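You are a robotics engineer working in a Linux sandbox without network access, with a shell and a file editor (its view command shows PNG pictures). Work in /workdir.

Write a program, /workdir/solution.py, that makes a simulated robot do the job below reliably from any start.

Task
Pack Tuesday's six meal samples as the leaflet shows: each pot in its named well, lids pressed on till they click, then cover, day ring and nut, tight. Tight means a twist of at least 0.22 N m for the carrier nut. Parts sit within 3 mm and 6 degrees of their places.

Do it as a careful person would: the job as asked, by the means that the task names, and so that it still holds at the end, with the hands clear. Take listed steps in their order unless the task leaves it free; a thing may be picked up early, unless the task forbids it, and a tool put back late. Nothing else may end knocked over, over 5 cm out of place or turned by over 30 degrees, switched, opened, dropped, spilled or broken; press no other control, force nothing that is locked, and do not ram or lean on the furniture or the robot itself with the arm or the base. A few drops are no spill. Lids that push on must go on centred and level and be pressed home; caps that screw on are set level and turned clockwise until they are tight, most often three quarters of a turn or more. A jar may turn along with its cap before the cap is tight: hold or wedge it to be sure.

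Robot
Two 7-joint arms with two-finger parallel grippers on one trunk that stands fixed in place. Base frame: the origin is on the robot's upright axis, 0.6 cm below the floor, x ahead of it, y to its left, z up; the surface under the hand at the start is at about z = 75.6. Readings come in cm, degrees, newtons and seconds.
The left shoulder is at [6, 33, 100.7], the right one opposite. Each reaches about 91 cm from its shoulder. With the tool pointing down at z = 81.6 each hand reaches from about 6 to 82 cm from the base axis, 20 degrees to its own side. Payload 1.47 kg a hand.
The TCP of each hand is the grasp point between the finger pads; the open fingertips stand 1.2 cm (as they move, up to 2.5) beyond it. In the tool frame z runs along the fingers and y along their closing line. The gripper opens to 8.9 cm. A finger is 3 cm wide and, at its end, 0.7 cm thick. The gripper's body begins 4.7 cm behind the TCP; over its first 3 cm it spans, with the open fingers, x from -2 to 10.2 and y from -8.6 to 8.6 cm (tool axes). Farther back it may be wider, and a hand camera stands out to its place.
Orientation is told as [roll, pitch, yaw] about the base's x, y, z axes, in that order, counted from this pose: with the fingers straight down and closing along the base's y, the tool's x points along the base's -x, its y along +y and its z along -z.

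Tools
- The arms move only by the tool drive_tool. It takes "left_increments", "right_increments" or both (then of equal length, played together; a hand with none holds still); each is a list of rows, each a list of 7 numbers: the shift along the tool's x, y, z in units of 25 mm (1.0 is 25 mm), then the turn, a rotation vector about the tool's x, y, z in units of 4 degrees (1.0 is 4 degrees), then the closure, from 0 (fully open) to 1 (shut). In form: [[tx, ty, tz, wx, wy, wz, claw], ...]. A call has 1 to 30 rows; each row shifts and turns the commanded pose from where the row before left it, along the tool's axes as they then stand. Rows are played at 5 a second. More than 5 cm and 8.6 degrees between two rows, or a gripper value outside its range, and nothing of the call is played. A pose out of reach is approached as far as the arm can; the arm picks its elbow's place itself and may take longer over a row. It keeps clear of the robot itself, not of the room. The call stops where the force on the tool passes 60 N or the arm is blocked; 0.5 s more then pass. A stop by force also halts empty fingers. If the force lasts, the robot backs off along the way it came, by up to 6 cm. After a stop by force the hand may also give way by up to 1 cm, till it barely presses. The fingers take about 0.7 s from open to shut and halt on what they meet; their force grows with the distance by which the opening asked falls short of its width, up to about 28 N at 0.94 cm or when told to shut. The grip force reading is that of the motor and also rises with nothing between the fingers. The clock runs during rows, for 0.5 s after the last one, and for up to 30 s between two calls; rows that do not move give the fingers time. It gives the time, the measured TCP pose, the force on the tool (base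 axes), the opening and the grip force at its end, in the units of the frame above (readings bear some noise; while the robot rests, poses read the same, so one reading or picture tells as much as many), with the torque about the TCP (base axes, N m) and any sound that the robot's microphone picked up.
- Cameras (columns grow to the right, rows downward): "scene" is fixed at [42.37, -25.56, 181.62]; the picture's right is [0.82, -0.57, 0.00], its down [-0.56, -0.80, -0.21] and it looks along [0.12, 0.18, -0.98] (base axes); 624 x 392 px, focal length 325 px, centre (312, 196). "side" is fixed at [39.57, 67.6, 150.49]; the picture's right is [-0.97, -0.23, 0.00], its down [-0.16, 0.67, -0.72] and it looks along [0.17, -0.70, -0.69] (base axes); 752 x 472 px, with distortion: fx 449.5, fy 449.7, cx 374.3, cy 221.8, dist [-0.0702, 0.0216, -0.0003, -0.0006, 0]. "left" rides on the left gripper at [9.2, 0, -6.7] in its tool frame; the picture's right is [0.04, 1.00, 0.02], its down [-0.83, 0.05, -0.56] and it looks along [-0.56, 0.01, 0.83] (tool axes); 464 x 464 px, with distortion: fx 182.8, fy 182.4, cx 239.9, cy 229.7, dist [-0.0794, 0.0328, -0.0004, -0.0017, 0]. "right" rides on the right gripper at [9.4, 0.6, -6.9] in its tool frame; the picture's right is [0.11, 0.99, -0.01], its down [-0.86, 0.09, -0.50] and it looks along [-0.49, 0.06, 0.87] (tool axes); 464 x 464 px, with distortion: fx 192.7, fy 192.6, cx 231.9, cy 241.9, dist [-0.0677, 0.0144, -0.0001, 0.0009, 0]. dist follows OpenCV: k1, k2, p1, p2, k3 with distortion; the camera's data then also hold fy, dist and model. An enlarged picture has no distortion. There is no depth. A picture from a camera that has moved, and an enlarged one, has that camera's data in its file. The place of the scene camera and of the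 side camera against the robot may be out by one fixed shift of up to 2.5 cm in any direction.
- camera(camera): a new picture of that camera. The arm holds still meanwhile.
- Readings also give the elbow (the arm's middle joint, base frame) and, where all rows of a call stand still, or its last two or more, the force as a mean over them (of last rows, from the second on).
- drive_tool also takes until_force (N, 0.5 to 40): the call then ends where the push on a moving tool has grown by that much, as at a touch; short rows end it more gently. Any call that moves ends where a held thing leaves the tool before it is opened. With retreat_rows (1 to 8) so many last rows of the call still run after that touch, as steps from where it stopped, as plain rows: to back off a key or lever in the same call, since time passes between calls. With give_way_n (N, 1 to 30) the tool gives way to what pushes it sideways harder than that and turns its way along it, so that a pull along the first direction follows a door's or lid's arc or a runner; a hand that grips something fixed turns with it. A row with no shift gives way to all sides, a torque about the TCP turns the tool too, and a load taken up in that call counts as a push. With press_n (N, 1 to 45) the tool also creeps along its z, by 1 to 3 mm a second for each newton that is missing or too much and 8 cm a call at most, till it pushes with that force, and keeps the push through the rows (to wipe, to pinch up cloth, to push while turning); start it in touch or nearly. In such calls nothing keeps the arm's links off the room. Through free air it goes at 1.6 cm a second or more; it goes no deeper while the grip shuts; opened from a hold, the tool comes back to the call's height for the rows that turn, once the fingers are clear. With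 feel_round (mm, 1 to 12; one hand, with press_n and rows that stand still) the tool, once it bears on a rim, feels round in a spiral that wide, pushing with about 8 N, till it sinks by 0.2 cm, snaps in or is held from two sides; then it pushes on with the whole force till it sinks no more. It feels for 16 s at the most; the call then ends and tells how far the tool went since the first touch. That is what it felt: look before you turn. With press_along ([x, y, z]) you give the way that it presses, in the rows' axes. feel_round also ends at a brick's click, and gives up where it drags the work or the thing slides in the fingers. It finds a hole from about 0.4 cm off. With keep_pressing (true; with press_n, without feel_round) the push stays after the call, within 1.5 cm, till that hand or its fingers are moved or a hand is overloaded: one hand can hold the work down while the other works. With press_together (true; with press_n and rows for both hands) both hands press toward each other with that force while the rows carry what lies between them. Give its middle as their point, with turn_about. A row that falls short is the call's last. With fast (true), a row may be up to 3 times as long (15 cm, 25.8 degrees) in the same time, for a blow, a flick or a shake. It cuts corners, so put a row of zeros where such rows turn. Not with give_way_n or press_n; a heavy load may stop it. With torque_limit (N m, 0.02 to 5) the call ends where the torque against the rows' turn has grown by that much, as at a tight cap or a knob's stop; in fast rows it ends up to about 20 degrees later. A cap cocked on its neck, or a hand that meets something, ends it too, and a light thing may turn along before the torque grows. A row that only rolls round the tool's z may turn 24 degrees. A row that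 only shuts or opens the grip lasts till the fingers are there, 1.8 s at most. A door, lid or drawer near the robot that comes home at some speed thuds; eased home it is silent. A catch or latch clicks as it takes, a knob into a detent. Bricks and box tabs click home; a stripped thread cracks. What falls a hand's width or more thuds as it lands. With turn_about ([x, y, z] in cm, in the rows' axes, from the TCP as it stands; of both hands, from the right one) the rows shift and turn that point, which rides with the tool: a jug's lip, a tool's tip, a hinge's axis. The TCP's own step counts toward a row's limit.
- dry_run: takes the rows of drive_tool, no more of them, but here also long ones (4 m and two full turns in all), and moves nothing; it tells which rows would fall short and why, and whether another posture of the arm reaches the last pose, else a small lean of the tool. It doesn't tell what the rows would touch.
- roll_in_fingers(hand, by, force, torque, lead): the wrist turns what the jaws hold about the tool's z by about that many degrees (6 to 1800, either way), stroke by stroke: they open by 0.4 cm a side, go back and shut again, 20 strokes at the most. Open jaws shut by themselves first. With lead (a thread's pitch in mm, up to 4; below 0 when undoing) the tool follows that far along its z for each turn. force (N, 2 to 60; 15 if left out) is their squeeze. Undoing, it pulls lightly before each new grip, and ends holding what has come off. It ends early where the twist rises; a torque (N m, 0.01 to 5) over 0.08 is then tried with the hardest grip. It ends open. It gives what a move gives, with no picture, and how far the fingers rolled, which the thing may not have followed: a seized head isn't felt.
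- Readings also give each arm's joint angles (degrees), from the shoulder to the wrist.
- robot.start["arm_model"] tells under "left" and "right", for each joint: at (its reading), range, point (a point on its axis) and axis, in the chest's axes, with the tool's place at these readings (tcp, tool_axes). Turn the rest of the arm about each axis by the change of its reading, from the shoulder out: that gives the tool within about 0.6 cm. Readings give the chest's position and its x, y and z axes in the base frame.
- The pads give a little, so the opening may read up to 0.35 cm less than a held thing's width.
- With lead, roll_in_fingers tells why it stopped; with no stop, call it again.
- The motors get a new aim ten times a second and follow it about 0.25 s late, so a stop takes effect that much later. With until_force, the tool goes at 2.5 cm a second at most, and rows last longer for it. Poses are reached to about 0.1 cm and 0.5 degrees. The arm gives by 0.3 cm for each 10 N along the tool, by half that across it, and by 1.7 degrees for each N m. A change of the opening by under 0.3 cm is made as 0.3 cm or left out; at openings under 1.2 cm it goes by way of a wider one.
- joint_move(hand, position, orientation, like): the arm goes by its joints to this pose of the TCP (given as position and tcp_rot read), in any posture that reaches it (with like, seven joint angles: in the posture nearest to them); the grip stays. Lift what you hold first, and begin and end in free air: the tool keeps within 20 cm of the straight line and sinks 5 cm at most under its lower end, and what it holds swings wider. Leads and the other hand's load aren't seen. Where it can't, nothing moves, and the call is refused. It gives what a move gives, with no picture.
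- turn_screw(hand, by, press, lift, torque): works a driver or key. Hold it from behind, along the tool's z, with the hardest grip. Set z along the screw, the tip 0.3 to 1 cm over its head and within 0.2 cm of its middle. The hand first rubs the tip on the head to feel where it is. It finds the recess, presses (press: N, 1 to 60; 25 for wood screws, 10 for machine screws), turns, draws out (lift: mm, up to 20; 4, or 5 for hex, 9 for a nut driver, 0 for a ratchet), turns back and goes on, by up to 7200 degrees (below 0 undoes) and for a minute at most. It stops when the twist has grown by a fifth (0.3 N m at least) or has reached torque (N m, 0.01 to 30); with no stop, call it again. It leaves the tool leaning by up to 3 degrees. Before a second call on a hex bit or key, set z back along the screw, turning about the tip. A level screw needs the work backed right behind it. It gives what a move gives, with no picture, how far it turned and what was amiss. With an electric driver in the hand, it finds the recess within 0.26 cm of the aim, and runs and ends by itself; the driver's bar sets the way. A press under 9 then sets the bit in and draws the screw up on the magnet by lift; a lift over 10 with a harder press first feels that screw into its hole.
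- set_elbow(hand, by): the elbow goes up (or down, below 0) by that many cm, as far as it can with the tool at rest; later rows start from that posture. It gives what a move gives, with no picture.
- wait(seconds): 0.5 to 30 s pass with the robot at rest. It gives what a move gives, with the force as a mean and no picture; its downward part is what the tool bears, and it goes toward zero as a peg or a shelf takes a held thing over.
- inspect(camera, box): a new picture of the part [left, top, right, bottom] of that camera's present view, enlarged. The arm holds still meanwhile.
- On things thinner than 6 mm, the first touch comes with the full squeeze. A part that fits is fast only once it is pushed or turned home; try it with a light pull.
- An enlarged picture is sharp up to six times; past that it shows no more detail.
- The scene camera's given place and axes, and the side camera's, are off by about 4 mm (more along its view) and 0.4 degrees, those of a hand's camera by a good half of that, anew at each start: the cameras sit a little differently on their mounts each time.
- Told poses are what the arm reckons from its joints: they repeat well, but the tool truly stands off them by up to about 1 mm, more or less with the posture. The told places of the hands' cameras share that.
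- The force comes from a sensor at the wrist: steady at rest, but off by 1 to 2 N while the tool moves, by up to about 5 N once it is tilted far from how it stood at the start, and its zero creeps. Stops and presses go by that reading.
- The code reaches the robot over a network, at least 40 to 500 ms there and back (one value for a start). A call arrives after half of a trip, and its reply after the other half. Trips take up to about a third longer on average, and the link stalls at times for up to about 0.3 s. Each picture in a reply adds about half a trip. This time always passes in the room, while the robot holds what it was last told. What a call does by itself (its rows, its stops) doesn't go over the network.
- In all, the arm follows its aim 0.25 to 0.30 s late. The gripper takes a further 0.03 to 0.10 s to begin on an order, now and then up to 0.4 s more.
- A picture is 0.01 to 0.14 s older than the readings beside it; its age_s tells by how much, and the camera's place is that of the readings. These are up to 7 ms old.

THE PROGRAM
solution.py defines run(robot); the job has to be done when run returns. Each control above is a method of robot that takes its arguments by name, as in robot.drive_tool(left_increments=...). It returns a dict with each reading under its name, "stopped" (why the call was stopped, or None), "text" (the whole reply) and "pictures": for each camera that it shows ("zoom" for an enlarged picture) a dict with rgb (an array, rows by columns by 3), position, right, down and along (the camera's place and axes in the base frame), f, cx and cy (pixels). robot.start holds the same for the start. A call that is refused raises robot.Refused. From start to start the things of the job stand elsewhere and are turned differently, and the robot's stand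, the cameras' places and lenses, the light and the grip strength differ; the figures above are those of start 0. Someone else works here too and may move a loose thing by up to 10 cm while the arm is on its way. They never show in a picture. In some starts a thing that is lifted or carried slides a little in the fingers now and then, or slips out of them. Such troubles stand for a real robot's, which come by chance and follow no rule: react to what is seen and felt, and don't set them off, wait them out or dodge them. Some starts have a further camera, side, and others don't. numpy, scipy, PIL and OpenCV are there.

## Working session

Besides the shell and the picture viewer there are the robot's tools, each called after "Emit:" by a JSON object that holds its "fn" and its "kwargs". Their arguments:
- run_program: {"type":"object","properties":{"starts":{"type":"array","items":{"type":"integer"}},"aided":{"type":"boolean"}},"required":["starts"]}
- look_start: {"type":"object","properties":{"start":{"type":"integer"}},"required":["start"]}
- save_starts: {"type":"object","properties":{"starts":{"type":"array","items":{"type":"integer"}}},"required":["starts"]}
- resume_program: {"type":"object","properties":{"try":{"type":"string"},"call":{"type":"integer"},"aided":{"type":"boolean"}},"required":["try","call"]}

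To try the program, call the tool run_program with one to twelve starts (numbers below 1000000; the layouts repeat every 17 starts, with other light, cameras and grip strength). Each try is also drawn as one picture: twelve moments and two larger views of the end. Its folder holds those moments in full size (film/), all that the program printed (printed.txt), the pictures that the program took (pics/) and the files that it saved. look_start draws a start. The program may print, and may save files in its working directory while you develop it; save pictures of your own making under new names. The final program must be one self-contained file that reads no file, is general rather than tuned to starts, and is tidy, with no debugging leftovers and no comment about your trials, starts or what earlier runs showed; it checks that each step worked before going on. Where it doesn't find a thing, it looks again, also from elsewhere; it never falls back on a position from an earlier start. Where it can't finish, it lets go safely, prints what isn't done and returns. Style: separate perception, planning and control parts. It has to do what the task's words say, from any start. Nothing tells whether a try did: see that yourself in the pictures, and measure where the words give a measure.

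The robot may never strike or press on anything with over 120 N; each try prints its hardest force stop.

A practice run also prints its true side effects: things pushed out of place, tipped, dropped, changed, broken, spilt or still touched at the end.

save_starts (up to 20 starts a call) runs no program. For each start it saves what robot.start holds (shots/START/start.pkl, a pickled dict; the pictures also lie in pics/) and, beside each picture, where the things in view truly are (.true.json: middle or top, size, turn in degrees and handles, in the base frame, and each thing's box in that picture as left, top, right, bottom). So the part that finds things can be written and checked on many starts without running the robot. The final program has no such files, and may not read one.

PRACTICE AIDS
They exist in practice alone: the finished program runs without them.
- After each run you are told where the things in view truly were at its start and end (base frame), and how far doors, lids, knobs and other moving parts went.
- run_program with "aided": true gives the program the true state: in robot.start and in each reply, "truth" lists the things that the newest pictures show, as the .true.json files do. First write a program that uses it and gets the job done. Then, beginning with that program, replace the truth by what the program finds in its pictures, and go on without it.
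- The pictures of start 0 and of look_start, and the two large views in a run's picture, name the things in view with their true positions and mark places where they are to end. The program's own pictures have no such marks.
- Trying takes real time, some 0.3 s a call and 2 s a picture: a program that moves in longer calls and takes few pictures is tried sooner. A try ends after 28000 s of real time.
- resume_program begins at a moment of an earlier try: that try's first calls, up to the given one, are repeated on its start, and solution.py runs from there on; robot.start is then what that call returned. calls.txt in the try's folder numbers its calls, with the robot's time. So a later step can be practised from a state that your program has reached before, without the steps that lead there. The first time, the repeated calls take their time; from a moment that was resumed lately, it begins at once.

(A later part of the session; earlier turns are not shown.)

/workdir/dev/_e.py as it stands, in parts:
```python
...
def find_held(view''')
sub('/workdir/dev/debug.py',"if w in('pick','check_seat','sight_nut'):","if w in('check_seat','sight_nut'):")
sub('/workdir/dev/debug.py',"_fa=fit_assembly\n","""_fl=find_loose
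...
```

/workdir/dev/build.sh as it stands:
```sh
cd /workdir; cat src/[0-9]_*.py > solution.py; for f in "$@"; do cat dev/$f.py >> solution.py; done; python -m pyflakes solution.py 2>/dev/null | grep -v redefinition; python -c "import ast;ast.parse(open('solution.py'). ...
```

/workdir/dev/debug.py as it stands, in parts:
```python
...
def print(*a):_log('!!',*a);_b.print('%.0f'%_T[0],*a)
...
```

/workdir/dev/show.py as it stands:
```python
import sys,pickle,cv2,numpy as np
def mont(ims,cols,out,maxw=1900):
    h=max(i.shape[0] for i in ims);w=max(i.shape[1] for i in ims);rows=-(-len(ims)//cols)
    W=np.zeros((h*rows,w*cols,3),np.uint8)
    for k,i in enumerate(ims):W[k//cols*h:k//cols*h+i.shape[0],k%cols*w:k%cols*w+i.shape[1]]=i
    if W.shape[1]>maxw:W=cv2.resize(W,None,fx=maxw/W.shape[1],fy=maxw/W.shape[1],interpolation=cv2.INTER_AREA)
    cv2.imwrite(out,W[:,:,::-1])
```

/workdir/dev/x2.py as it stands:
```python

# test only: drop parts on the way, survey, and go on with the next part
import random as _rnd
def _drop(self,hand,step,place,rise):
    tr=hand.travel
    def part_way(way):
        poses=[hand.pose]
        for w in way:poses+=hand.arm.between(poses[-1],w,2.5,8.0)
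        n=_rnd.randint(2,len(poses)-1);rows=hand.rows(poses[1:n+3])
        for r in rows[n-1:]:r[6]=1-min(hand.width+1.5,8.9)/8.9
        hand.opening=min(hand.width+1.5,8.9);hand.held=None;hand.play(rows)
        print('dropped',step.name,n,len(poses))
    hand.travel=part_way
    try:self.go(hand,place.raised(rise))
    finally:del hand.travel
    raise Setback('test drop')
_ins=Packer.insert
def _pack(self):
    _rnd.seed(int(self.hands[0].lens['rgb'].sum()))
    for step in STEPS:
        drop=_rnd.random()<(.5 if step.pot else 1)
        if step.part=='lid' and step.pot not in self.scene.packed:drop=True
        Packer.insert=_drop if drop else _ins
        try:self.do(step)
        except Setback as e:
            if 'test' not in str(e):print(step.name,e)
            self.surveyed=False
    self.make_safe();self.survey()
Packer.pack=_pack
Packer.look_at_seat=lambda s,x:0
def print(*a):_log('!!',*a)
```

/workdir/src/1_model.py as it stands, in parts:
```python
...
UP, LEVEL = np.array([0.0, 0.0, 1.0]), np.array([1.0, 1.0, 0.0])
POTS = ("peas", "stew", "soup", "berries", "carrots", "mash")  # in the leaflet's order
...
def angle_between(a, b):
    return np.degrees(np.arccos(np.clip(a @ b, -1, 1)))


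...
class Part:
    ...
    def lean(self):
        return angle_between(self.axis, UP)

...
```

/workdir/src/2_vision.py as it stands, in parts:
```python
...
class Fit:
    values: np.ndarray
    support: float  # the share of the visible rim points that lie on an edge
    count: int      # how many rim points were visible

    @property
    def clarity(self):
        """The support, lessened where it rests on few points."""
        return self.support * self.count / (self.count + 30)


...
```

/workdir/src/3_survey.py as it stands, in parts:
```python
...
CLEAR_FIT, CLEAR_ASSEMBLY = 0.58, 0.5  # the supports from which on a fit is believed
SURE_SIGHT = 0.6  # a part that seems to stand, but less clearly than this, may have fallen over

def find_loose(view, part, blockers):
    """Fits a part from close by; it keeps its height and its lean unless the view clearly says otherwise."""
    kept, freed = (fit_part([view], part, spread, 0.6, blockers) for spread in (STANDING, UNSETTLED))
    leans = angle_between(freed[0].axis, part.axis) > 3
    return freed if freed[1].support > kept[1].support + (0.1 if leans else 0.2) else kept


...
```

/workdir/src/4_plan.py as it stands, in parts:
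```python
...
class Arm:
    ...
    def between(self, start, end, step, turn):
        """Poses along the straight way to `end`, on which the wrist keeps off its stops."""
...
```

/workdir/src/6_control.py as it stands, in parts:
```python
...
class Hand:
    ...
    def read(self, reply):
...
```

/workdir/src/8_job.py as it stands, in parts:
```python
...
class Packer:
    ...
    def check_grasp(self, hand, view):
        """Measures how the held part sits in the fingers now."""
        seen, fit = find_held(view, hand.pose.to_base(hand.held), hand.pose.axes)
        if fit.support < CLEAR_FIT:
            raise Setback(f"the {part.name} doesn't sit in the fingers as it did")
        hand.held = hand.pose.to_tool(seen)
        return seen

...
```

```bash
cd /workdir && python -m pyflakes --version; python -m pylint --version; python -m flake8 --version; python --version; cat dev/debug.py; cat dev/t18.py; cat dev/E; cat dev/lib.py
```

```text
Python 3.13.15


# ---------------- development logging only ----------------
import sys as _sys, pickle as _pk, time as _time, builtins as _b
_LOG=open('log.txt','w',buffering=1);_N=[0];_T=[0];_CALL=[0]
np.set_printoptions(suppress=True,precision=2,linewidth=250)
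def _log(*a):_b.print('%3d %5.0f'%(_CALL[0],_T[0]),*a,file=_LOG)
def print(*a):_log('!!',*a);_b.print('%.0f'%_T[0],*a)
def _who(n=2):
    f=_sys._getframe(n);o=[]
    while f and len(o)<3:
        if not f.f_code.co_name.startswith(('_','<')) and f.f_code.co_name not in('play','go','go_alone'):o.append(f.f_code.co_name)
        f=f.f_back
    return '<'.join(o[:2])
_read=Hand.read
def _r(s,r):
    _read(s,r);_T[0]=r.get('t',0)
    extra=[l[:110] for l in r.get('text','').split('\n') if not l.startswith(('left_','right_','chest','t:')) and 'joints allow' not in l]
    _log(s.side[0],_who(),s.pose.position,'F',s.force,'Tz',s.torque[2],'w',s.width,'q',s.joints.astype(int),*extra[:3])
Hand.read=_r
def _draw(name,views,samples,blockers):
    ims=[]
    for v in views[:4]:
        im=np.ascontiguousarray(v.picture['rgb'][:,:,::-1])
        for u in v.project(samples[visible_rims(v,samples,blockers),:3]):cv2.circle(im,(int(u[0]),int(u[1])),1,(255,255,0),-1)
        ims.append(im)
    cv2.imwrite(name+'.jpg',np.hstack(ims))
def _plain(o):
    if isinstance(o,(list,tuple)):return type(o)(map(_plain,o))
    if isinstance(o,dict):return {k:_plain(v) for k,v in o.items() if k!='blurred'}
    if type(o).__name__ in('View','Part','Scene','Carrier','Cart','Tray','Cylinder','Box','Pose'):return dict(_cls=type(o).__name__,**_plain(vars(o)))
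    return o
def _dump(name,*a):_pk.dump(_plain(a),open(name+'.pkl','wb'))
_fp=fit_part
def fit_part(views,part,spread,search,blockers=(),axes=np.eye(3)):
    p,f=_fp(views,part,spread,search,blockers,axes);w=_sys._getframe(1).f_code.co_name
    if w in('check_seat','sight_nut'):
        n='%03d_%s%s'%(_CALL[0],w,'_free' if spread is UNSETTLED else '');_draw(n,views,p.rims(),blockers);_dump(n,views,part,spread,search,blockers,axes)
        _log('FIT',w,part.name,f.values,'sup %.2f'%f.support,f.count,p.base)
    return p,f
_fh=find_held
def find_held(view,part,axes):
    p,f=_fh(view,part,axes);n='%03d_held'%_CALL[0];_draw(n,[view],p.rims(),());_dump(n,view,part,axes)
    _log('FIT held',part.name,(p.middle-part.middle)@axes,'turn %.1f'%angle_between(p.axis,part.axis),'sup %.2f'%f.support,f.count);return p,f
_fl=find_loose
def find_loose(view,part,bl):
    p,f=_fl(view,part,bl);n='%03d_loose'%_CALL[0];_draw(n,[view],p.rims(),bl);_dump(n,view,part,bl)
    _log('FIT pick',part.name,p.middle-part.middle,'lean %.1f'%p.lean,'sup %.2f'%f.support,f.count,p.base);return p,f
_ff=find_fallen
def find_fallen(*a):
    p=_ff(*a);_log('FALLEN',a[2],p and (p.middle,round(p.lean),round(p.clarity,2)));return p
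_fa=fit_assembly
def fit_assembly(views,scene,search,blockers=()):
    s,f=_fa(views,scene,search,blockers);n='%03d_asm'%_CALL[0]
    _draw(n,views,np.vstack([s.carrier.rims(),*(p.rims() for p in s.packed.values())]),[*blockers,*(x.shrunk(.2) for x in s.part_solids())]);_dump(n,views,scene,search,blockers)
    _log('ASM',_who(),f.values,'sup %.2f'%f.support,f.count,s.carrier.centre,'%.1f'%s.carrier.yaw);return s,f
_cc=calibrate_camera
def calibrate_camera(*a):
    _dump('%03d_cal'%_CALL[0],*a);c,f=_cc(*a);_log('CAL',c.centre,'%.1f %.3f'%(c.yaw,c.scale),f.values[-6:],'sup %.2f'%f.support);return c,f
_fps=find_parts
def find_parts(views,scene,names):
    _dump('%03d_survey'%_CALL[0],views,scene,names);r=_fps(views,scene,names)
    _pk.dump(list(_TR.values()),open('%03d_truth.pkl'%_CALL[0],'wb'))
    for t in _TR.values():
        if t.get('tilt',0)>3:_log('TRUE',t['name'],t['centre'],'tilt',t['tilt'])
    _TR.clear()
    _log('SURVEY k %.3f'%scene.carrier.scale,scene.carrier.centre,scene.cart.front,scene.cart.yaw,len(scene.trays),len(scene.loose),'of',len(names),[(p.name,*p.base[:2].round(1).tolist()) for p in scene.loose]);return r
_pt=plan_transfer
def plan_transfer(scene,arms,parts,goal,rise):
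    t=_pt(scene,arms,parts,goal,rise);_log('PLAN',goal.name,t.arm.side,'cost %.1f tilt %.0f spins %.0f %.0f'%(t.cost,angle_between(t.pick.axes[:,2],-UP),t.arm.spin(t.pick),t.arm.spin(t.place)),t.part.base,t.goal.base,t.goal is goal);return t
class _Count:
    def __init__(s,r):s.r=r;s.start=r.start;s.Refused=r.Refused
    def __getattr__(s,n):
        def f(**k):
            _CALL[0]+=1;return getattr(s.r,n)(**k)
        return f
_do=Packer.do
def _d(s,step):
    _log('STEP',step.name)
    if s.scene:_dump('%03d_state'%_CALL[0],s.scene,[h.mount_error for h in s.hands],[h.opening for h in s.hands],step.name)
    return _do(s,step)
Packer.do=_d
_run=run
def run(robot):_run(_Count(robot))
_look=Hand.look
_TR={}
_cg=_Count.__getattr__
def _g(s,n):
    f=_cg(s,n)
    def h(**k):
        r=f(**k)
        for t in (r.get('truth') or []):
            if n=='inspect' and _sys._getframe(2).f_code.co_name=='view':_TR[t['name'],*t['centre']]=t
        return r
    return h
_Count.__getattr__=_g
from lib import *
from multiprocessing import Pool
cv2.setNumThreads(0)
def one(f):
    V,sc,names=undump(f);find_parts(V,sc,names);tf=f.replace('survey','truth');T=pickle.load(open(tf,'rb')) if os.path.exists(tf) else None
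    o=[]
    for p in sc.loose:
        ok=True
        if T and 'day ring' not in p.name:ok=any(p.name.lower() in t['name'] and level_distance(p.middle,t['centre'])<.6 and t.get('tilt',0)%180<3 for t in T)
        o.append((p.kind,ok,round(p.clarity,2)))
    return o
R=sum(Pool(2).map(one,sorted(glob.glob('runs/024*/*_survey.pkl'))+sorted(glob.glob('runs/026*/*_survey.pkl'))[::2]),[])
for k in SHAPES:print(k,'true',np.percentile([c for kk,ok,c in R if kk==k and ok],[0,1,5,20,50]),'false',sorted(c for kk,ok,c in R if kk==k and not ok))
n=0
for f in sorted(glob.glob('runs/024*/*_pick.pkl')):
    V,part,_,_,bl,_=undump(f);p,fit=find_loose(V[0],part,[b.shrunk(.2) for b in bl]);n+=1
    if p.lean>.2 or fit.support<.7:print(f,p.name,round(p.lean,1),p.middle-part.middle,round(fit.support,2))
print(n)
#!/bin/bash
# reads a python edit script from stdin
cd /workdir/dev && (echo "from ed import *"; cat) > _e.py && python _e.py
import glob,pickle,json,os,sys,time
for _f in sorted(glob.glob('/workdir/src/[0-9]_*.py')): exec(compile(open(_f).read(),_f,'exec'),globals())
sys.path.insert(0,"/workdir/dev")
from show import mont
np.set_printoptions(suppress=True,precision=2,linewidth=200)
def overlay(v,samples,blockers=(),im=None,z=1,col=(0,255,255)):
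    if im is None: im=cv2.resize(v.picture['rgb'],None,fx=z,fy=z,interpolation=cv2.INTER_CUBIC)
    for u in v.project(samples[visible_rims(v,samples,blockers),:3]): cv2.circle(im,(int(u[0]*z),int(u[1]*z)),1,col,-1)
    return im
def load9(s):
    d=pickle.load(open(f'/workdir/runs/009_start{s}/data.pkl','rb'));T=d['start']['truth'];ct=[t for t in T if t['name']=='sample carrier'][0]
    c=Carrier(**d['cal']['left'][0]);c.centre[2]=ct['foot_top_z'][0]+1.22*c.scale;V={};R=[]
    for side in('left','right'):
        mk=lambda tag,e:[View(x['pic'],e,hand_solids(Pose(x['p'],x['R']),x['w'])) for x in d['D'] if x['tag']==tag and x['side']==side]
        c,f=fit_carrier(mk('carrier',np.zeros(6)),c,[1,1,.01,3,.04],.8,mount_spread=[.25]*6);R.append((c,f))
        for tag in('carrier','tray','shelf'):V[tag,side]=mk(tag,f.values[5:])
    return c,V,T,R
S9=[17,18,19,20,21,22,24,26,27,28,29,30]
def revive(o):
    if isinstance(o,(list,tuple)):return type(o)(map(revive,o))
    if isinstance(o,dict):
        d={k:revive(v) for k,v in o.items() if k!='_cls'}
        if '_cls' not in o:return d
        x=object.__new__(globals()[o['_cls']]);x.__dict__.update(d)
        if o['_cls']=='View':x.blurred={}
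        return x
    return o
def undump(f):return revive(pickle.load(open(f,'rb')))
def loadpic(f):
    d=json.load(open(f.replace('.png','.json')));d={k:(np.array(v) if isinstance(v,list) else v) for k,v in d.items()}
    d['rgb']=cv2.imread(f)[:,:,::-1].copy();return d
python3.13: No module named pyflakes
python3.13: No module named pylint
python3.13: No module named flake8
```

```bash
cd /workdir && cat > dev/lint.py <<'EOF'
import ast,symtable,builtins,glob,sys,re,collections
src=''.join(open(f).read() for f in sorted(glob.glob('/workdir/src/[0-9]_*.py')))
top=symtable.symtable(src,'s','exec');defined={s.get_name() for s in top.get_symbols() if s.is_assigned() or s.is_imported() or s.is_namespace()}
used=set()
def walk(t):
    for s in t.get_symbols():
        n=s.get_name()
        if s.is_global() and s.is_referenced():
            used.add(n)
            if n not in defined and not hasattr(builtins,n):print('UNDEFINED',n,'in',t.get_name(),t.get_lineno())
    for c in t.get_children():walk(c)
walk(top)
print('unused globals',defined-used-{'run'})
tree=ast.parse(src)
attrs=collections.Counter(n.attr for n in ast.walk(tree) if isinstance(n,ast.Attribute) and isinstance(n.ctx,ast.Load))
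mine=set()
for c in ast.walk(tree):
    if isinstance(c,ast.ClassDef):
        for n in c.body:
            if isinstance(n,ast.FunctionDef):mine.add(n.name)
            elif isinstance(n,(ast.Assign,ast.AnnAssign)):
                for t in (n.targets if isinstance(n,ast.Assign) else [n.target]):mine|={x.id for x in ast.walk(t) if isinstance(x,ast.Name)}
mine|={n.attr for n in ast.walk(tree) if isinstance(n,ast.Attribute) and isinstance(n.ctx,ast.Store)}
print('unused members',{m for m in mine if m not in attrs and not m.startswith('__')})
import numpy,cv2,itertools;from scipy import ndimage;from scipy.spatial.transform import Rotation
known=set().union(*map(dir,(numpy,numpy.linalg,numpy.ndarray,cv2,itertools,ndimage,Rotation,list,dict,str,tuple)))
print('unknown attributes',set(attrs)-mine-known)
for f in ast.walk(tree):
    if isinstance(f,ast.FunctionDef):
        st={n.id for n in ast.walk(f) if isinstance(n,ast.Name) and isinstance(n.ctx,ast.Store)}|{a.arg for a in f.args.args};ld={n.id for n in ast.walk(f) if isinstance(n,ast.Name) and isinstance(n.ctx,ast.Load)}
        if u:=st-ld-{'_','self'}:print('unused local',f.name,u)
L=int(sys.argv[1]) if sys.argv[1:] else 110
for f in sorted(glob.glob('/workdir/src/[0-9]_*.py')):
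    for i,l in enumerate(open(f),1):
        if len(l)>L+1:print('long',f[-11:],i,len(l)-1)
EOF
python dev/lint.py; cat dev/ed.py; ls runs | tail -30
```

```text
UNDEFINED self in top 194
UNDEFINED self in top 289
UNDEFINED part in check_grasp 1631
unused globals set()
unused members {'lean'}
unknown attributes {'drive_tool', 'Refused', 'joint_move', 'inspect', 'start', 'camera'}
long 2_vision.py 220 111
long 3_survey.py 219 112
long 3_survey.py 273 114
long c/4_plan.py 50 113
long c/4_plan.py 353 111
long rc/8_job.py 155 112
def sub(f,a,b,n=1):
    import glob
    f=glob.glob(f'/workdir/src/{f}_*.py')[0] if isinstance(f,int) else f
    s=open(f).read();assert s.count(a)>=1,('missing',a[:70]);assert n!=1 or s.count(a)==1,('many',a[:70]);open(f,'w').write(s.replace(a,b))
def between(f,a,b,new):
    import glob
    f=glob.glob(f'/workdir/src/{f}_*.py')[0] if isinstance(f,int) else f
    s=open(f).read();assert s.count(a)==1,(s.count(a),a);i=s.index(a);j=s.index(b,i+1) if b else len(s);open(f,'w').write(s[:i]+new+s[j:])
021_start4
022_start1
022_start10
022_start14
022_start15
022_start31
022_start32
022_start33
022_start34
022_start35
022_start36
023_start105
023_start106
023_start107
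024_start108
024_start109
024_start110
024_start111
024_start113
024_start114
024_start115
024_start120
024_start121
024_start123
025_start123
026_start0
026_start12
026_start2
026_start3
026_start8
```

```bash
cd /workdir && dev/E <<'E'
sub(8,'f"the {part.name} doesn\'t sit in','f"the {seen.name} doesn\'t sit in')
sub(3,'SURE_SIGHT = 0.6 ','SURE_SIGHT = 0.54 ')
sub(3,'leans = angle_between(freed[0].axis, part.axis) > 3','leans = np.linalg.norm(freed[0].axis - part.axis) * part.radius > 0.33')
between(1,'    @property\n    def lean(self)','    @property\n    def radius','')
sub('/workdir/dev/debug.py',"'lean %.1f'%p.lean","'lean %.1f'%angle_between(p.axis,UP)")
sub('/workdir/dev/debug.py',"round(p.lean)","round(angle_between(p.axis,UP))")
E
grep -n "1, 1, 0\]" src/*; for s in 0 2 3 8 12; do echo == $s; grep -E "TRUE|dropped|!!" runs/026_start$s/log.txt | awk '!s[$3 $4 $5 $6 $7 $8]++' | cut -c1-130 | head -24; done
```

```text
src/1_model.py:263:        signs = np.array([[1, 1, 0], [1, -1, 0], [-1, 1, 0], [-1, -1, 0]])
== 0
127   294 !! dropped mash 8 11
148   337 TRUE mash sample pot [61.7, -9.7, 80.2] tilt 68
227   513 !! dropped lid on the berries 16 20
249   562 TRUE mash sample pot [61.5, -9.9, 80.2] tilt 69
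256   590 !! dropped lid on the carrots 15 22
278   637 TRUE sample lid [46.8, 5.8, 76.4] tilt 180
286   664 !! dropped lid on the mash 10 15
315   734 !! dropped cover 7 17
341   794 !! dropped day ring 5 18
369   867 !! dropped nut 9 18
388   906 !! Not done: peas, stew, soup, berries, carrots, mash, lid on the peas, lid on the stew, lid on the soup, lid on the ber
== 2
 55   119 !! dropped peas 8 12
 76   156 TRUE peas sample pot [64.2, 0.3, 79.0] tilt 104
 97   202 !! dropped soup 11 16
118   238 TRUE soup sample pot [47.7, 31.9, 78.8] tilt 180
169   344 !! dropped lid on the peas 11 17
198   414 !! dropped lid on the stew 15 19
219   452 TRUE sample lid [51.2, 22.9, 77.3] tilt 162
226   481 !! dropped lid on the soup 8 21
255   546 !! dropped lid on the berries 8 16
303   641 !! dropped lid on the mash 8 17
325   682 TRUE sample lid [49.3, -12.9, 76.9] tilt 180
332   702 !! dropped cover 8 17
351   736 TRUE soup sample pot [46.8, 31.9, 78.8] tilt 180
351   736 TRUE carrier cover [54.7, 30.4, 79.9] tilt 26
351   736 TRUE sample lid [51.3, 22.9, 77.3] tilt 158
358   758 !! dropped day ring 17 18
384   813 !! dropped nut 7 16
405   849 TRUE carrier nut [49.0, -8.4, 77.0] tilt 180
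405   849 !! Not done: peas, stew, soup, berries, carrots, mash, lid on the peas, lid on the stew, lid on the soup, lid on the ber
== 3
162   304 !! dropped lid on the stew 15 19
192   368 !! dropped lid on the soup 9 19
244   470 !! dropped lid on the carrots 5 18
273   528 !! dropped lid on the mash 5 15
302   585 !! dropped cover 2 17
331   643 !! dropped day ring 5 18
358   702 !! dropped nut 18 19
377   735 !! Not done: peas, stew, soup, berries, carrots, mash, lid on the peas, lid on the stew, lid on the soup, lid on the ber
== 8
 56   129 !! dropped peas 8 21
 75   164 TRUE peas sample pot [51.1, 2.3, 80.3] tilt 180
 83   190 !! dropped stew 15 23
102   225 TRUE stew sample pot [-28.8, 78.3, 2.3] tilt 89
102   225 TRUE peas sample pot [51.1, 2.4, 80.3] tilt 180
102   225 TRUE stew sample pot [-83.3, 126.5, 2.3] tilt 89
102   225 TRUE stew sample pot [-84.1, 127.3, 2.3] tilt 89
126   284 !! dropped berries 2 9
145   320 TRUE peas sample pot [53.8, 0.8, 80.4] tilt 168
153   344 !! carrots the carrier isn't where it was
181   400 TRUE peas sample pot [51.2, 1.1, 80.3] tilt 144
202   453 !! dropped lid on the peas 5 22
231   522 !! dropped lid on the stew 10 15
261   594 !! dropped lid on the soup 10 15
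282   633 TRUE sample lid [43.5, -3.3, 77.0] tilt 34
289   667 !! dropped lid on the berries 10 15
310   707 TRUE sample lid [43.9, -12.3, 76.0] tilt 180
317   730 !! dropped lid on the carrots 10 11
338   769 TRUE sample lid [54.8, -2.1, 78.9] tilt 100
371   843 !! dropped cover 16 19
390   878 TRUE peas sample pot [51.3, 1.0, 80.3] tilt 144
390   878 TRUE carrier cover [52.9, 11.3, 80.8] tilt 39
390   878 TRUE sample lid [54.8, -2.2, 78.9] tilt 99
397   894 !! dropped day ring 6 18
== 12
 69   142 !! dropped stew 17 22
 88   175 TRUE stew sample pot [62.3, 20.0, 80.0] tilt 68
 97   202 !! dropped soup 5 15
118   239 TRUE soup sample pot [53.7, 48.8, 78.6] tilt 89
126   264 !! dropped berries 9 14
147   300 TRUE berries sample pot [50.5, 27.5, 79.6] tilt 79
169   351 !! dropped mash 4 21
192   404 !! lid on the peas the lid isn't where it was
223   478 !! dropped lid on the stew 8 20
242   512 TRUE sample lid [54.3, 6.3, 77.9] tilt 32
250   536 !! dropped lid on the soup 2 14
280   602 !! dropped lid on the berries 9 13
309   660 !! dropped lid on the carrots 3 10
338   721 !! dropped lid on the mash 4 12
359   758 TRUE sample lid [44.4, 18.6, 76.6] tilt 180
366   778 !! dropped cover 11 19
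385   811 TRUE stew sample pot [62.4, 20.0, 80.0] tilt 68
385   811 TRUE carrier cover [64.9, 28.4, 79.6] tilt 27
394   840 !! dropped day ring 8 17
416   881 TRUE sample lid [52.2, 6.4, 77.3] tilt 17
423   901 !! dropped nut 10 18
442   935 TRUE sample lid [51.4, 6.3, 77.2] tilt 15
442   935 TRUE carrier nut [58.9, 3.7, 76.9] tilt 22
442   935 !! Not done: peas, stew, soup, berries, carrots, mash, lid on the peas, lid on the stew, lid on the soup, lid on the ber
```

```bash
cd /workdir && python - <<'EOF'
s=open('dev/x2.py').read()
s=s[:s.index('_ins=Packer.insert')]+'''
_ins=Packer.insert
_todo=[]
def _insert(self,hand,step,place,rise):
    if not _todo:
        _rnd.seed(int(self.hands[0].lens['rgb'].sum()))
        _todo.extend([None,'cover','nut'] if _rnd.random()<.5 else [None,_rnd.choice(POTS),'cover'])
    if step.name in _todo:
        _todo.remove(step.name);return _drop(self,hand,step,place,rise)
    return _ins(self,hand,step,place,rise)
Packer.insert=_insert
'''
open('dev/x3.py','w').write(s)
EOF
bash dev/build.sh debug x3
```

```text
(no output)
```

Emit:
{"fn": "run_program", "kwargs": {"starts": [2,4,5,9,12,13], "aided": true}}

```text
start 2: the program ran to its end; ended at 990 s after 477 calls; force stops 0; side effects: none; picture: runs/027_start2/film.png
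truly, at the start (base frame, cm): sample carrier middle [46.7, 13.0, 81.5], turned -84.0 degrees; soup sample pot middle [48.5, 37.5, 78.8], turned -133.0 degrees; stew sample pot middle [50.1, 29.4, 78.8], turned -177.0 degrees; peas sample pot middle [48.9, -5.0, 78.8], turned -18.0 degrees; mash sample pot middle [49.5, -20.7, 78.8], turned 52.0 degrees; carrots sample pot middle [47.3, -12.8, 78.8], turned 156.0 degrees; berries sample pot middle [49.3, 47.4, 78.8], turned -23.0 degrees; carrier cover middle [59.7, 35.2, 77.0], turned 96.0 degrees; tuesday ring middle [57.7, -12.2, 76.7], turned -157.0 degrees; sample lid middle [39.7, 31.9, 76.9], turned -86.0 degrees; sample lid middle [41.3, 45.5, 76.9], turned 152.0 degrees; sample lid middle [39.3, 38.8, 76.9], turned 86.0 degrees; sample lid middle [41.1, -21.3, 76.9], turned 88.0 degrees; sample lid middle [40.5, -3.9, 76.9], turned 38.0 degrees; sample lid middle [39.9, -13.8, 76.9], turned -179.0 degrees; carrier nut middle [61.0, -6.2, 77.0], turned 141.0 degrees
truly, at the end (base frame, cm): sample carrier middle [46.8, 12.9, 81.5], turned -85.0 degrees; soup sample pot middle [46.2, 19.8, 79.5], turned -99.0 degrees; stew sample pot middle [52.4, 16.8, 79.5], turned 171.0 degrees; peas sample pot middle [53.0, 9.9, 79.5], turned -19.0 degrees; mash sample pot middle [47.4, 6.0, 79.5], turned 92.0 degrees; carrots sample pot middle [41.3, 8.9, 79.5], turned -31.0 degrees; berries sample pot middle [40.7, 15.8, 79.5], turned -83.0 degrees; carrier cover middle [46.8, 12.8, 83.7], turned 65.0 degrees; tuesday ring middle [46.8, 12.8, 85.2], turned -121.0 degrees; sample lid middle [47.4, 6.0, 82.0], turned 113.0 degrees; sample lid middle [52.4, 16.8, 82.0], turned 170.0 degrees; sample lid middle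 [41.3, 8.9, 82.0], turned 44.0 degrees; sample lid middle [40.7, 15.8, 82.0], turned 116.0 degrees; sample lid middle [53.0, 9.9, 82.0], turned 75.0 degrees; sample lid middle [46.2, 19.8, 82.0], turned -161.0 degrees; carrier nut middle [46.8, 12.9, 86.7], turned -27.0 degrees
204 dropped carrots 3 15
204 Setback: test drop.
265 Setback: the carrots slipped out of the left hand.
528 Setback: the lid isn't where it was.
690 dropped cover 3 17
690 Setback: test drop.
990 All is packed and the nut is tight.

start 4: the program ran to its end; ended at 1219 s after 524 calls; force stops 0; side effects: none; picture: runs/027_start4/film.png
truly, at the start (base frame, cm): sample carrier middle [64.9, 6.5, 81.2], turned -86.0 degrees; soup sample pot middle [60.9, -21.1, 78.4], turned 126.0 degrees; stew sample pot middle [62.0, -29.9, 78.4], turned 34.0 degrees; peas sample pot middle [64.7, 39.1, 78.4], turned 1.0 degrees; mash sample pot middle [64.5, 22.9, 78.4], turned 118.0 degrees; carrots sample pot middle [62.0, -13.2, 78.4], turned 123.0 degrees; berries sample pot middle [63.8, 31.3, 78.4], turned -74.0 degrees; carrier cover middle [76.4, 27.0, 76.4], turned -47.0 degrees; tuesday ring middle [69.1, -19.2, 76.1], turned -131.0 degrees; sample lid middle [56.3, 26.1, 76.3], turned -68.0 degrees; sample lid middle [55.9, 41.2, 76.3], turned -159.0 degrees; sample lid middle [55.7, 33.9, 76.3], turned -178.0 degrees; sample lid middle [53.6, -29.3, 76.3], turned 57.0 degrees; sample lid middle [50.6, -10.0, 76.3], turned 106.0 degrees; sample lid middle [51.5, -19.1, 76.3], turned -11.0 degrees; carrier nut middle [77.0, -18.0, 76.4], turned -104.0 degrees
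truly, at the end (base frame, cm): sample carrier middle [59.3, 6.3, 81.2], turned -85.0 degrees; soup sample pot middle [58.6, 13.6, 79.1], turned 175.0 degrees; stew sample pot middle [65.1, 10.5, 79.1], turned -15.0 degrees; peas sample pot middle [65.7, 3.2, 79.1], turned -36.0 degrees; mash sample pot middle [59.8, -1.0, 79.1], turned 81.0 degrees; carrots sample pot middle [53.2, 2.2, 79.1], turned 94.0 degrees; berries sample pot middle [52.6, 9.5, 79.1], turned -98.0 degrees; carrier cover middle [59.2, 6.3, 83.6], turned -73.0 degrees; tuesday ring middle [59.2, 6.4, 85.2], turned -113.0 degrees; sample lid middle [65.7, 3.2, 81.7], turned -79.0 degrees; sample lid middle [53.2, 2.2, 81.7], turned 141.0 degrees; sample lid middle [52.6, 9.5, 81.7], turned 122.0 degrees; sample lid middle [58.6, 13.6, 81.7], turned 141.0 degrees; sample lid middle [59.8, -1.0, 81.7], turned 136.0 degrees; sample lid middle [65.1, 10.5, 81.7], turned 85.0 degrees; carrier nut middle [70.5, -13.1, 77.7], turned -105.0 degrees
37 Setback: the views of the carrier don't agree.
635 dropped cover 16 18
635 Setback: test drop.
755 dropped nut 7 19
755 Setback: test drop.
822 Setback: the nut isn't where it was.
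870 Setback: the nut isn't to be seen.
958 Setback: the nut isn't where it was.
1008 Setback: no hand can bring the nut to its place.
1087 Setback: no hand can bring the nut to its place.
1207 Setback: the nut isn't where it was.
1219 Not done: nut

start 5: the program ran to its end; ended at 1050 s after 488 calls; force stops 0; side effects: none; picture: runs/027_start5/film.png
truly, at the start (base frame, cm): sample carrier middle [47.5, 8.4, 80.3], turned -101.0 degrees; soup sample pot middle [50.6, -26.8, 77.5], turned -135.0 degrees; stew sample pot middle [44.5, 34.6, 77.5], turned -14.0 degrees; peas sample pot middle [45.3, 42.3, 77.5], turned 157.0 degrees; mash sample pot middle [43.1, 23.6, 77.5], turned -132.0 degrees; carrots sample pot middle [46.3, -9.3, 77.5], turned -140.0 degrees; berries sample pot middle [49.4, -16.5, 77.5], turned -61.0 degrees; carrier cover middle [55.6, 31.7, 75.5], turned 70.0 degrees; tuesday ring middle [56.0, -16.7, 75.2], turned -12.0 degrees; sample lid middle [34.4, 22.9, 75.4], turned -21.0 degrees; sample lid middle [35.0, 40.0, 75.4], turned 39.0 degrees; sample lid middle [34.5, 30.9, 75.4], turned -43.0 degrees; sample lid middle [41.1, -26.9, 75.4], turned 11.0 degrees; sample lid middle [36.7, -10.8, 75.4], turned 160.0 degrees; sample lid middle [40.7, -19.6, 75.4], turned 52.0 degrees; carrier nut middle [64.9, -10.5, 75.5], turned 134.0 degrees
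truly, at the end (base frame, cm): sample carrier middle [47.5, 8.4, 80.3], turned -101.0 degrees; soup sample pot middle [48.9, 15.4, 78.3], turned -43.0 degrees; stew sample pot middle [54.4, 10.7, 78.3], turned -37.0 degrees; peas sample pot middle [52.9, 3.6, 78.3], turned 107.0 degrees; mash sample pot middle [46.0, 1.2, 78.3], turned 175.0 degrees; carrots sample pot middle [40.6, 6.1, 78.3], turned -128.0 degrees; berries sample pot middle [41.9, 13.2, 78.3], turned -30.0 degrees; carrier cover middle [47.5, 8.3, 82.7], turned 43.0 degrees; tuesday ring middle [47.4, 8.4, 84.3], turned 18.0 degrees; sample lid middle [46.0, 1.2, 80.9], turned -38.0 degrees; sample lid middle [54.4, 10.7, 80.9], turned -17.0 degrees; sample lid middle [41.9, 13.2, 80.9], turned 167.0 degrees; sample lid middle [48.9, 15.4, 80.9], turned 65.0 degrees; sample lid middle [40.6, 6.1, 80.9], turned -140.0 degrees; sample lid middle [52.9, 3.6, 80.9], turned 28.0 degrees; carrier nut middle [47.5, 8.4, 85.9], turned -1.0 degrees
167 dropped soup 22 26
167 Setback: test drop.
307 Setback: the berries stops 0.7 cm above its seat.
696 dropped cover 9 18
696 Setback: test drop.
1050 All is packed and the nut is tight.

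start 9: the program ran to its end; ended at 1052 s after 460 calls; force stops 0; side effects: none; picture: runs/027_start9/film.png
truly, at the start (base frame, cm): sample carrier middle [65.6, 12.2, 82.2], turned -85.0 degrees; soup sample pot middle [62.9, -3.7, 79.4], turned -175.0 degrees; stew sample pot middle [60.8, 28.6, 79.4], turned -136.0 degrees; peas sample pot middle [63.3, 38.9, 79.4], turned 121.0 degrees; mash sample pot middle [60.9, 48.4, 79.4], turned 131.0 degrees; carrots sample pot middle [62.0, -12.4, 79.4], turned -135.0 degrees; berries sample pot middle [63.0, -20.1, 79.4], turned -87.0 degrees; carrier cover middle [74.3, 36.5, 77.4], turned -177.0 degrees; tuesday ring middle [69.6, -12.7, 77.1], turned 172.0 degrees; sample lid middle [54.1, 30.3, 77.3], turned -61.0 degrees; sample lid middle [53.9, 46.3, 77.3], turned -170.0 degrees; sample lid middle [54.7, 39.1, 77.3], turned -44.0 degrees; sample lid middle [55.7, -20.9, 77.3], turned -6.0 degrees; sample lid middle [53.3, -5.3, 77.3], turned -37.0 degrees; sample lid middle [52.1, -13.0, 77.3], turned 84.0 degrees; carrier nut middle [76.0, -9.5, 77.4], turned -153.0 degrees
truly, at the end (base frame, cm): sample carrier middle [65.5, 12.2, 82.2], turned -85.0 degrees; soup sample pot middle [64.8, 19.4, 80.1], turned 87.0 degrees; stew sample pot middle [71.3, 16.4, 80.1], turned -142.0 degrees; peas sample pot middle [71.9, 9.3, 80.1], turned 54.0 degrees; mash sample pot middle [66.0, 5.1, 80.1], turned 71.0 degrees; carrots sample pot middle [59.6, 8.1, 80.1], turned -164.0 degrees; berries sample pot middle [58.9, 15.2, 80.1], turned -14.0 degrees; carrier cover middle [65.5, 12.2, 84.5], turned 160.0 degrees; tuesday ring middle [65.5, 12.2, 86.1], turned -119.0 degrees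; sample lid middle [71.9, 9.3, 82.7], turned -121.0 degrees; sample lid middle [66.0, 5.1, 82.7], turned 114.0 degrees; sample lid middle [64.8, 19.4, 82.7], turned 46.0 degrees; sample lid middle [59.6, 8.1, 82.7], turned -23.0 degrees; sample lid middle [71.3, 16.4, 82.7], turned -13.0 degrees; sample lid middle [58.9, 15.2, 82.7], turned 121.0 degrees; carrier nut middle [65.5, 12.2, 87.6], turned -46.0 degrees
181 dropped soup 13 18
181 Setback: test drop.
698 dropped cover 6 18
698 Setback: test drop.
1052 All is packed and the nut is tight.

start 12: the program ran to its end; ended at 872 s after 453 calls; force stops 0; side effects: none; picture: runs/027_start12/film.png
truly, at the start (base frame, cm): sample carrier middle [57.0, 16.1, 81.4], turned -90.0 degrees; soup sample pot middle [54.8, 47.0, 78.9], turned -116.0 degrees; stew sample pot middle [57.1, -17.7, 78.9], turned 140.0 degrees; peas sample pot middle [55.9, -11.8, 78.9], turned -125.0 degrees; mash sample pot middle [56.6, 33.4, 78.9], turned -11.0 degrees; carrots sample pot middle [57.9, -6.4, 78.9], turned -36.0 degrees; berries sample pot middle [54.0, 40.9, 78.9], turned -18.0 degrees; carrier cover middle [65.9, 43.2, 77.1], turned -28.0 degrees; tuesday ring middle [62.5, -11.6, 76.9], turned -71.0 degrees; sample lid middle [48.5, 30.7, 77.0], turned -37.0 degrees; sample lid middle [48.2, 45.0, 77.0], turned 0.0 degrees; sample lid middle [46.7, 38.3, 77.0], turned -54.0 degrees; sample lid middle [48.3, -19.8, 77.0], turned 84.0 degrees; sample lid middle [50.5, -3.0, 77.0], turned 65.0 degrees; sample lid middle [47.6, -12.5, 77.0], turned -59.0 degrees; carrier nut middle [72.0, -8.9, 77.1], turned 137.0 degrees
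truly, at the end (base frame, cm): sample carrier middle [57.0, 16.1, 81.4], turned -89.0 degrees; soup sample pot middle [56.8, 22.6, 79.6], turned -86.0 degrees; stew sample pot middle [62.4, 19.3, 79.6], turned -154.0 degrees; peas sample pot middle [62.5, 13.1, 79.6], turned -170.0 degrees; mash sample pot middle [56.9, 9.7, 79.6], turned -65.0 degrees; carrots sample pot middle [51.3, 12.8, 79.6], turned -11.0 degrees; berries sample pot middle [51.3, 19.3, 79.6], turned -78.0 degrees; carrier cover middle [56.9, 16.1, 83.5], turned -111.0 degrees; tuesday ring middle [56.9, 16.1, 84.9], turned -11.0 degrees; sample lid middle [51.3, 12.8, 81.9], turned 59.0 degrees; sample lid middle [62.4, 19.3, 81.9], turned 19.0 degrees; sample lid middle [56.8, 22.6, 81.9], turned -84.0 degrees; sample lid middle [56.9, 9.7, 81.9], turned 91.0 degrees; sample lid middle [62.5, 13.1, 81.9], turned 44.0 degrees; sample lid middle [51.3, 19.3, 81.9], turned -17.0 degrees; carrier nut middle [57.0, 16.1, 86.3], turned 117.0 degrees
509 dropped cover 17 19
509 Setback: test drop.
614 dropped nut 10 18
614 Setback: test drop.
872 All is packed and the nut is tight.

start 13: the program ran to its end; ended at 934 s after 448 calls; force stops 0; side effects: none; picture: runs/027_start13/film.png
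truly, at the start (base frame, cm): sample carrier middle [48.8, -3.4, 81.0], turned -101.0 degrees; soup sample pot middle [46.9, -33.9, 78.5], turned -126.0 degrees; stew sample pot middle [45.1, -26.4, 78.5], turned 160.0 degrees; peas sample pot middle [48.5, -19.2, 78.5], turned -120.0 degrees; mash sample pot middle [50.7, 24.0, 78.5], turned 154.0 degrees; carrots sample pot middle [50.0, 15.6, 78.5], turned 165.0 degrees; berries sample pot middle [51.9, 30.5, 78.5], turned -144.0 degrees; carrier cover middle [62.6, 22.4, 76.7], turned 55.0 degrees; tuesday ring middle [55.4, -26.7, 76.4], turned -72.0 degrees; sample lid middle [42.1, 13.5, 76.6], turned 58.0 degrees; sample lid middle [43.6, 30.9, 76.6], turned 112.0 degrees; sample lid middle [43.2, 22.9, 76.6], turned -42.0 degrees; sample lid middle [39.9, -35.3, 76.6], turned -56.0 degrees; sample lid middle [37.6, -19.5, 76.6], turned -12.0 degrees; sample lid middle [37.4, -26.4, 76.6], turned 15.0 degrees; carrier nut middle [60.5, -22.5, 76.7], turned -59.0 degrees
truly, at the end (base frame, cm): sample carrier middle [48.8, -3.4, 81.0], turned -102.0 degrees; soup sample pot middle [50.0, 3.1, 79.2], turned -102.0 degrees; stew sample pot middle [54.9, -1.4, 79.2], turned 111.0 degrees; peas sample pot middle [53.7, -7.7, 79.2], turned -106.0 degrees; mash sample pot middle [47.4, -9.8, 79.2], turned 101.0 degrees; carrots sample pot middle [42.5, -5.5, 79.2], turned 159.0 degrees; berries sample pot middle [43.8, 0.9, 79.2], turned 162.0 degrees; carrier cover middle [48.8, -3.5, 83.2], turned 23.0 degrees; tuesday ring middle [48.7, -3.4, 84.6], turned -48.0 degrees; sample lid middle [47.4, -9.8, 81.5], turned -26.0 degrees; sample lid middle [50.0, 3.1, 81.5], turned 22.0 degrees; sample lid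 middle [54.9, -1.4, 81.5], turned -115.0 degrees; sample lid middle [53.7, -7.7, 81.5], turned -80.0 degrees; sample lid middle [42.5, -5.5, 81.5], turned -60.0 degrees; sample lid middle [43.8, 0.9, 81.5], turned 33.0 degrees; carrier nut middle [48.8, -3.4, 86.0], turned -26.0 degrees
531 dropped cover 8 19
531 Setback: test drop.
640 dropped nut 10 16
640 Setback: test drop.
934 All is packed and the nut is tight.
```

```bash
cd /workdir && cat dev/L.sh; grep -n "stops 0.7" runs/027_start5/log.txt; awk '$2>=160 && $2<=370' runs/027_start5/log.txt | grep -vE "travel<view|travel<rest" | cut -c1-215 | sed 's/ q \[[^]]*\]//' | tail -62
```

```text
# usage: L.sh run start pattern [from] [to]
awk -v a=${4:-0} -v b=${5:-99999} '$1>=a && $1<=b' /workdir/runs/$(printf %03d $1)_start$2/log.txt | grep -E "$3" | sed -E 's/ q \[[^]]*\]//; s/stops so far: [0-9]+//; s/ +/ /g; s/\[ /[/g; s/ \]/]/g; s/stopped in row ([0-9]+) \((left|right) hand\): the force on the tool changed.*/TOUCH \1/' | cut -c1-${W:-170}
145:138   307 !! Setback: the berries stops 0.7 cm above its seat.
105   217 r travel<look_at_seat [49.19 15.52 89.07] F [ 0.   0.  -0.6] Tz -0.02 w 8.88
106   217 ASM track_carrier<check_seat [0.01 0.05 0.14 0.04] sup 0.67 289 [47.52  8.48 75.32] 19.1
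106   217 FIT check_seat soup [ 0.03 -0.02 -0.   -0.   -0.    0.  ] sup 0.25 132 [48.92 15.59 75.46]
106   217 FIT check_seat soup [-0.63  0.56  1.14 -7.43  6.51 -0.01] sup 0.43 153 [47.92 15.79 76.65]
106   217 FALLEN soup (array([42.  , 12.48, 78.65]), 69, 0.74)
106   217 PLAN soup right cost 1.2 tilt 69 spins 140 79 [42.35 15.21 77.61] [48.89 15.61 75.32] True
107   252 r travel<pick [41.52  9.21 84.8 ] F [ 0.6 -0.1 -0.2] Tz 0.17 w 6.07
108   252 FIT pick soup [-0.01 -0.05  0.01] lean 69.4 sup 0.85 151 [42.34 15.17 77.62]
109   254 r feel<pick [41.6   9.09 83.35] F [ 0.6  0.  -0.2] Tz 0.18 w 6.07
110   256 r feel<pick [41.57  9.2  79.83] F [ 0.5 -0.1 -0.1] Tz 0.18 w 6.07
111   257 r set_fingers<grip [41.58  9.2  79.93] F [ 0.1 -0.2 -0.4] Tz 0.12 w 5.15
112   259 r shift<pick [41.52  9.18 84.73] F [ 0.6  0.1 -1.4] Tz 0.17 w 5.15
113   265 r travel<insert [48.91 15.67 86.53] F [ 0.4 -0.2 -0.9] Tz -0.01 w 5.15
114   265 FIT held soup [ 0.03 -0.01  0.07] turn 0.6 sup 0.89 145
114   265 ASM track_carrier<insert [ 0.02 -0.03  0.06  0.02] sup 0.91 220 [47.54  8.46 75.32] 19.1
115   267 r feel<lower [48.88 15.53 83.78] F [ 0.   0.  -1.1] Tz 0.0 w 5.15
116   269 r feel<lower [48.98 15.58 81.85] F [-0.2 -0.6  2.5] Tz -0.01 w 5.15
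117   271 r set_fingers<let_go [48.98 15.57 81.85] F [ 0.1 -0.1 -0.4] Tz -0.01 w 6.07
118   272 r shift<release [48.9  15.54 86.49] F [ 0.3 -0.1 -0.7] Tz -0.01 w 6.07
119   272 ASM track_carrier<check_seat [-0.02  0.02  0.08 -0.08] sup 0.77 248 [47.52  8.48 75.32] 19.1
119   272 FIT check_seat soup [-0.02  0.07  0.04 -0.   -0.   -0.  ] sup 0.88 134 [48.88 15.67 75.44]
119   272 FIT check_seat soup [ 0.01  0.05  0.03 -0.7  -0.99 -0.  ] sup 0.87 134 [48.96 15.62 75.43]
119   272 STEP berries
119   272 PLAN berries right cost 0.0 tilt 0 spins 69 70 [ 49.47 -16.47  74.65] [42.04 13.23 75.32] True
120   277 r travel<pick [ 49.38 -16.49  84.69] F [ 0.1 -0.4 -0.5] Tz -0.01 w 6.07
121   277 FIT pick berries [-0.02 -0.01  0.  ] lean 0.0 sup 0.86 151 [ 49.44 -16.48  74.65]
122   278 r feel<pick [ 49.44 -16.46  83.25] F [ 0.2 -0.3 -0.4] Tz -0.01 w 6.07
123   281 r feel<pick [ 49.44 -16.54  79.8 ] F [ 0.1  0.1 -0.6] Tz 0.0 w 6.07
124   282 r set_fingers<grip [ 49.47 -16.52  79.81] F [-0.1 -0.2 -0.3] Tz -0.01 w 5.13
125   283 r shift<pick [ 49.5  -16.47  84.71] F [ 0.1  0.  -1.2] Tz -0.01 w 5.13
126   288 r travel<insert [42.01 13.24 85.11] F [ 0.  -0.1 -1. ] Tz 0.0 w 5.13
127   288 FIT held berries [ 0.19 -0.01  0.07] turn 1.8 sup 0.79 135
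127   288 ASM track_carrier<insert [-0.04 -0.03  0.05  0.02] sup 0.84 204 [47.48  8.45 75.32] 19.1
128   290 r feel<lower [42.33 13.07 82.52] F [-0.1  0.  -1. ] Tz -0.01 w 5.13
129   293 r feel<lower [42.26 13.14 81.15] F [ 0.2 -0.4 -0.1] Tz -0.01 w 5.13 stopped in row 10 (right hand): the force on the tool changed by as much as was asked; the commanded pose
130   294 r shift<insert [42.31 13.08 85.6 ] F [ 0.1 -0.1 -1.3] Tz -0.02 w 5.13
131   294 FIT held berries [-0.02  0.01  0.01] turn 0.3 sup 0.79 133
131   294 ASM track_carrier<insert [0.01 0.02 0.08 0.02] sup 0.86 214 [47.5   8.47 75.32] 19.1
132   297 r feel<lower [42.23 13.13 82.43] F [-0.1  0.  -1.1] Tz -0.01 w 5.13
133   299 r feel<lower [42.3  13.19 81.16] F [-0.1 -0.3 -0.1] Tz -0.02 w 5.13 stopped in row 9 (right hand): the force on the tool changed by as much as was asked; the commanded pose 
134   301 r shift<insert [42.33 13.11 85.6 ] F [ 0.  -0.2 -1.1] Tz -0.01 w 5.13
135   301 FIT held berries [-0.    0.02 -0.06] turn 0.1 sup 0.81 131
135   301 ASM track_carrier<insert [ 0.02  0.01  0.09 -0.01] sup 0.87 206 [47.51  8.48 75.32] 19.1
136   303 r feel<lower [42.32 13.1  82.4 ] F [ 0.1 -0.3 -1. ] Tz -0.01 w 5.13
137   305 r feel<lower [42.25 13.17 81.14] F [ 0.4 -0.2 -0.2] Tz -0.01 w 5.13 stopped in row 9 (right hand): the force on the tool changed by as much as was asked; the commanded pose 
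138   307 r shift<insert [42.29 13.13 85.52] F [ 0.1 -0.1 -1.5] Tz -0.02 w 5.13
138   307 !! Setback: the berries stops 0.7 cm above its seat.
138   307 STEP berries
139   313 r travel<set_down [ 50.08 -23.24  82.66] F [ 0.1 -0.2 -1. ] Tz -0.01 w 5.13
140   313 FIT held berries [-0.07 -0.05  0.08] turn 1.4 sup 0.85 132
141   315 r feel<lower [ 50.29 -23.24  80.69] F [ 0.2 -0.1 -0.6] Tz -0.01 w 5.13
142   316 r feel<lower [ 50.27 -23.15  80.48] F [ 0.2 -0.6  0. ] Tz -0.01 w 5.13 stopped in row 5 (right hand): the force on the tool changed by as much as was asked; the comma
143   317 r set_fingers<let_go [ 50.27 -23.15  80.48] F [ 0.2 -0.3 -0.5] Tz -0.01 w 6.05
144   319 r shift<release [ 50.2  -23.12  85.32] F [-0.1 -0.4 -0.3] Tz -0.01 w 6.05
145   320 r shift<back_off [ 50.22 -23.07  86.57] F [ 0.2  0.  -0.4] Tz -0.01 w 6.05
146   322 r feel<back_off [ 50.31 -23.35  90.59] F [-0.1 -0.1 -0.7] Tz -0.02 w 6.05
148   325 ASM find_assembly<survey [-0.03 -0.05  0.08 -0.02] sup 0.86 759 [47.49  8.43 75.32] 19.1
165   356 SURVEY k 0.997 [47.49  8.43 75.32] [31.04  7.14 74.1 ] 4.5 2 14 of 14 [('cover', 55.6, 31.7), ('carrots', 46.3, -9.3), ('mash', 43.1, 23.7), ('berries', 50.2, -23.1), ('lid', 40.8, -19.6), ('lid', 41.1, -2
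165   356 PLAN berries right cost 0.0 tilt 0 spins 73 70 [ 50.2  -23.08  74.62] [42.   13.19 75.32] True
167   368 r travel<pick [ 50.33 -23.13  84.6 ] F [-0.3 -0.3 -0.5] Tz -0.01 w 6.05
168   368 FIT pick berries [ 0.04 -0.02 -0.  ] lean 0.0 sup 0.91 150 [ 50.24 -23.1   74.61]
169   369 r feel<pick [ 50.17 -23.17  83.22] F [ 0.  -0.3  0. ] Tz -0.01 w 6.05
```

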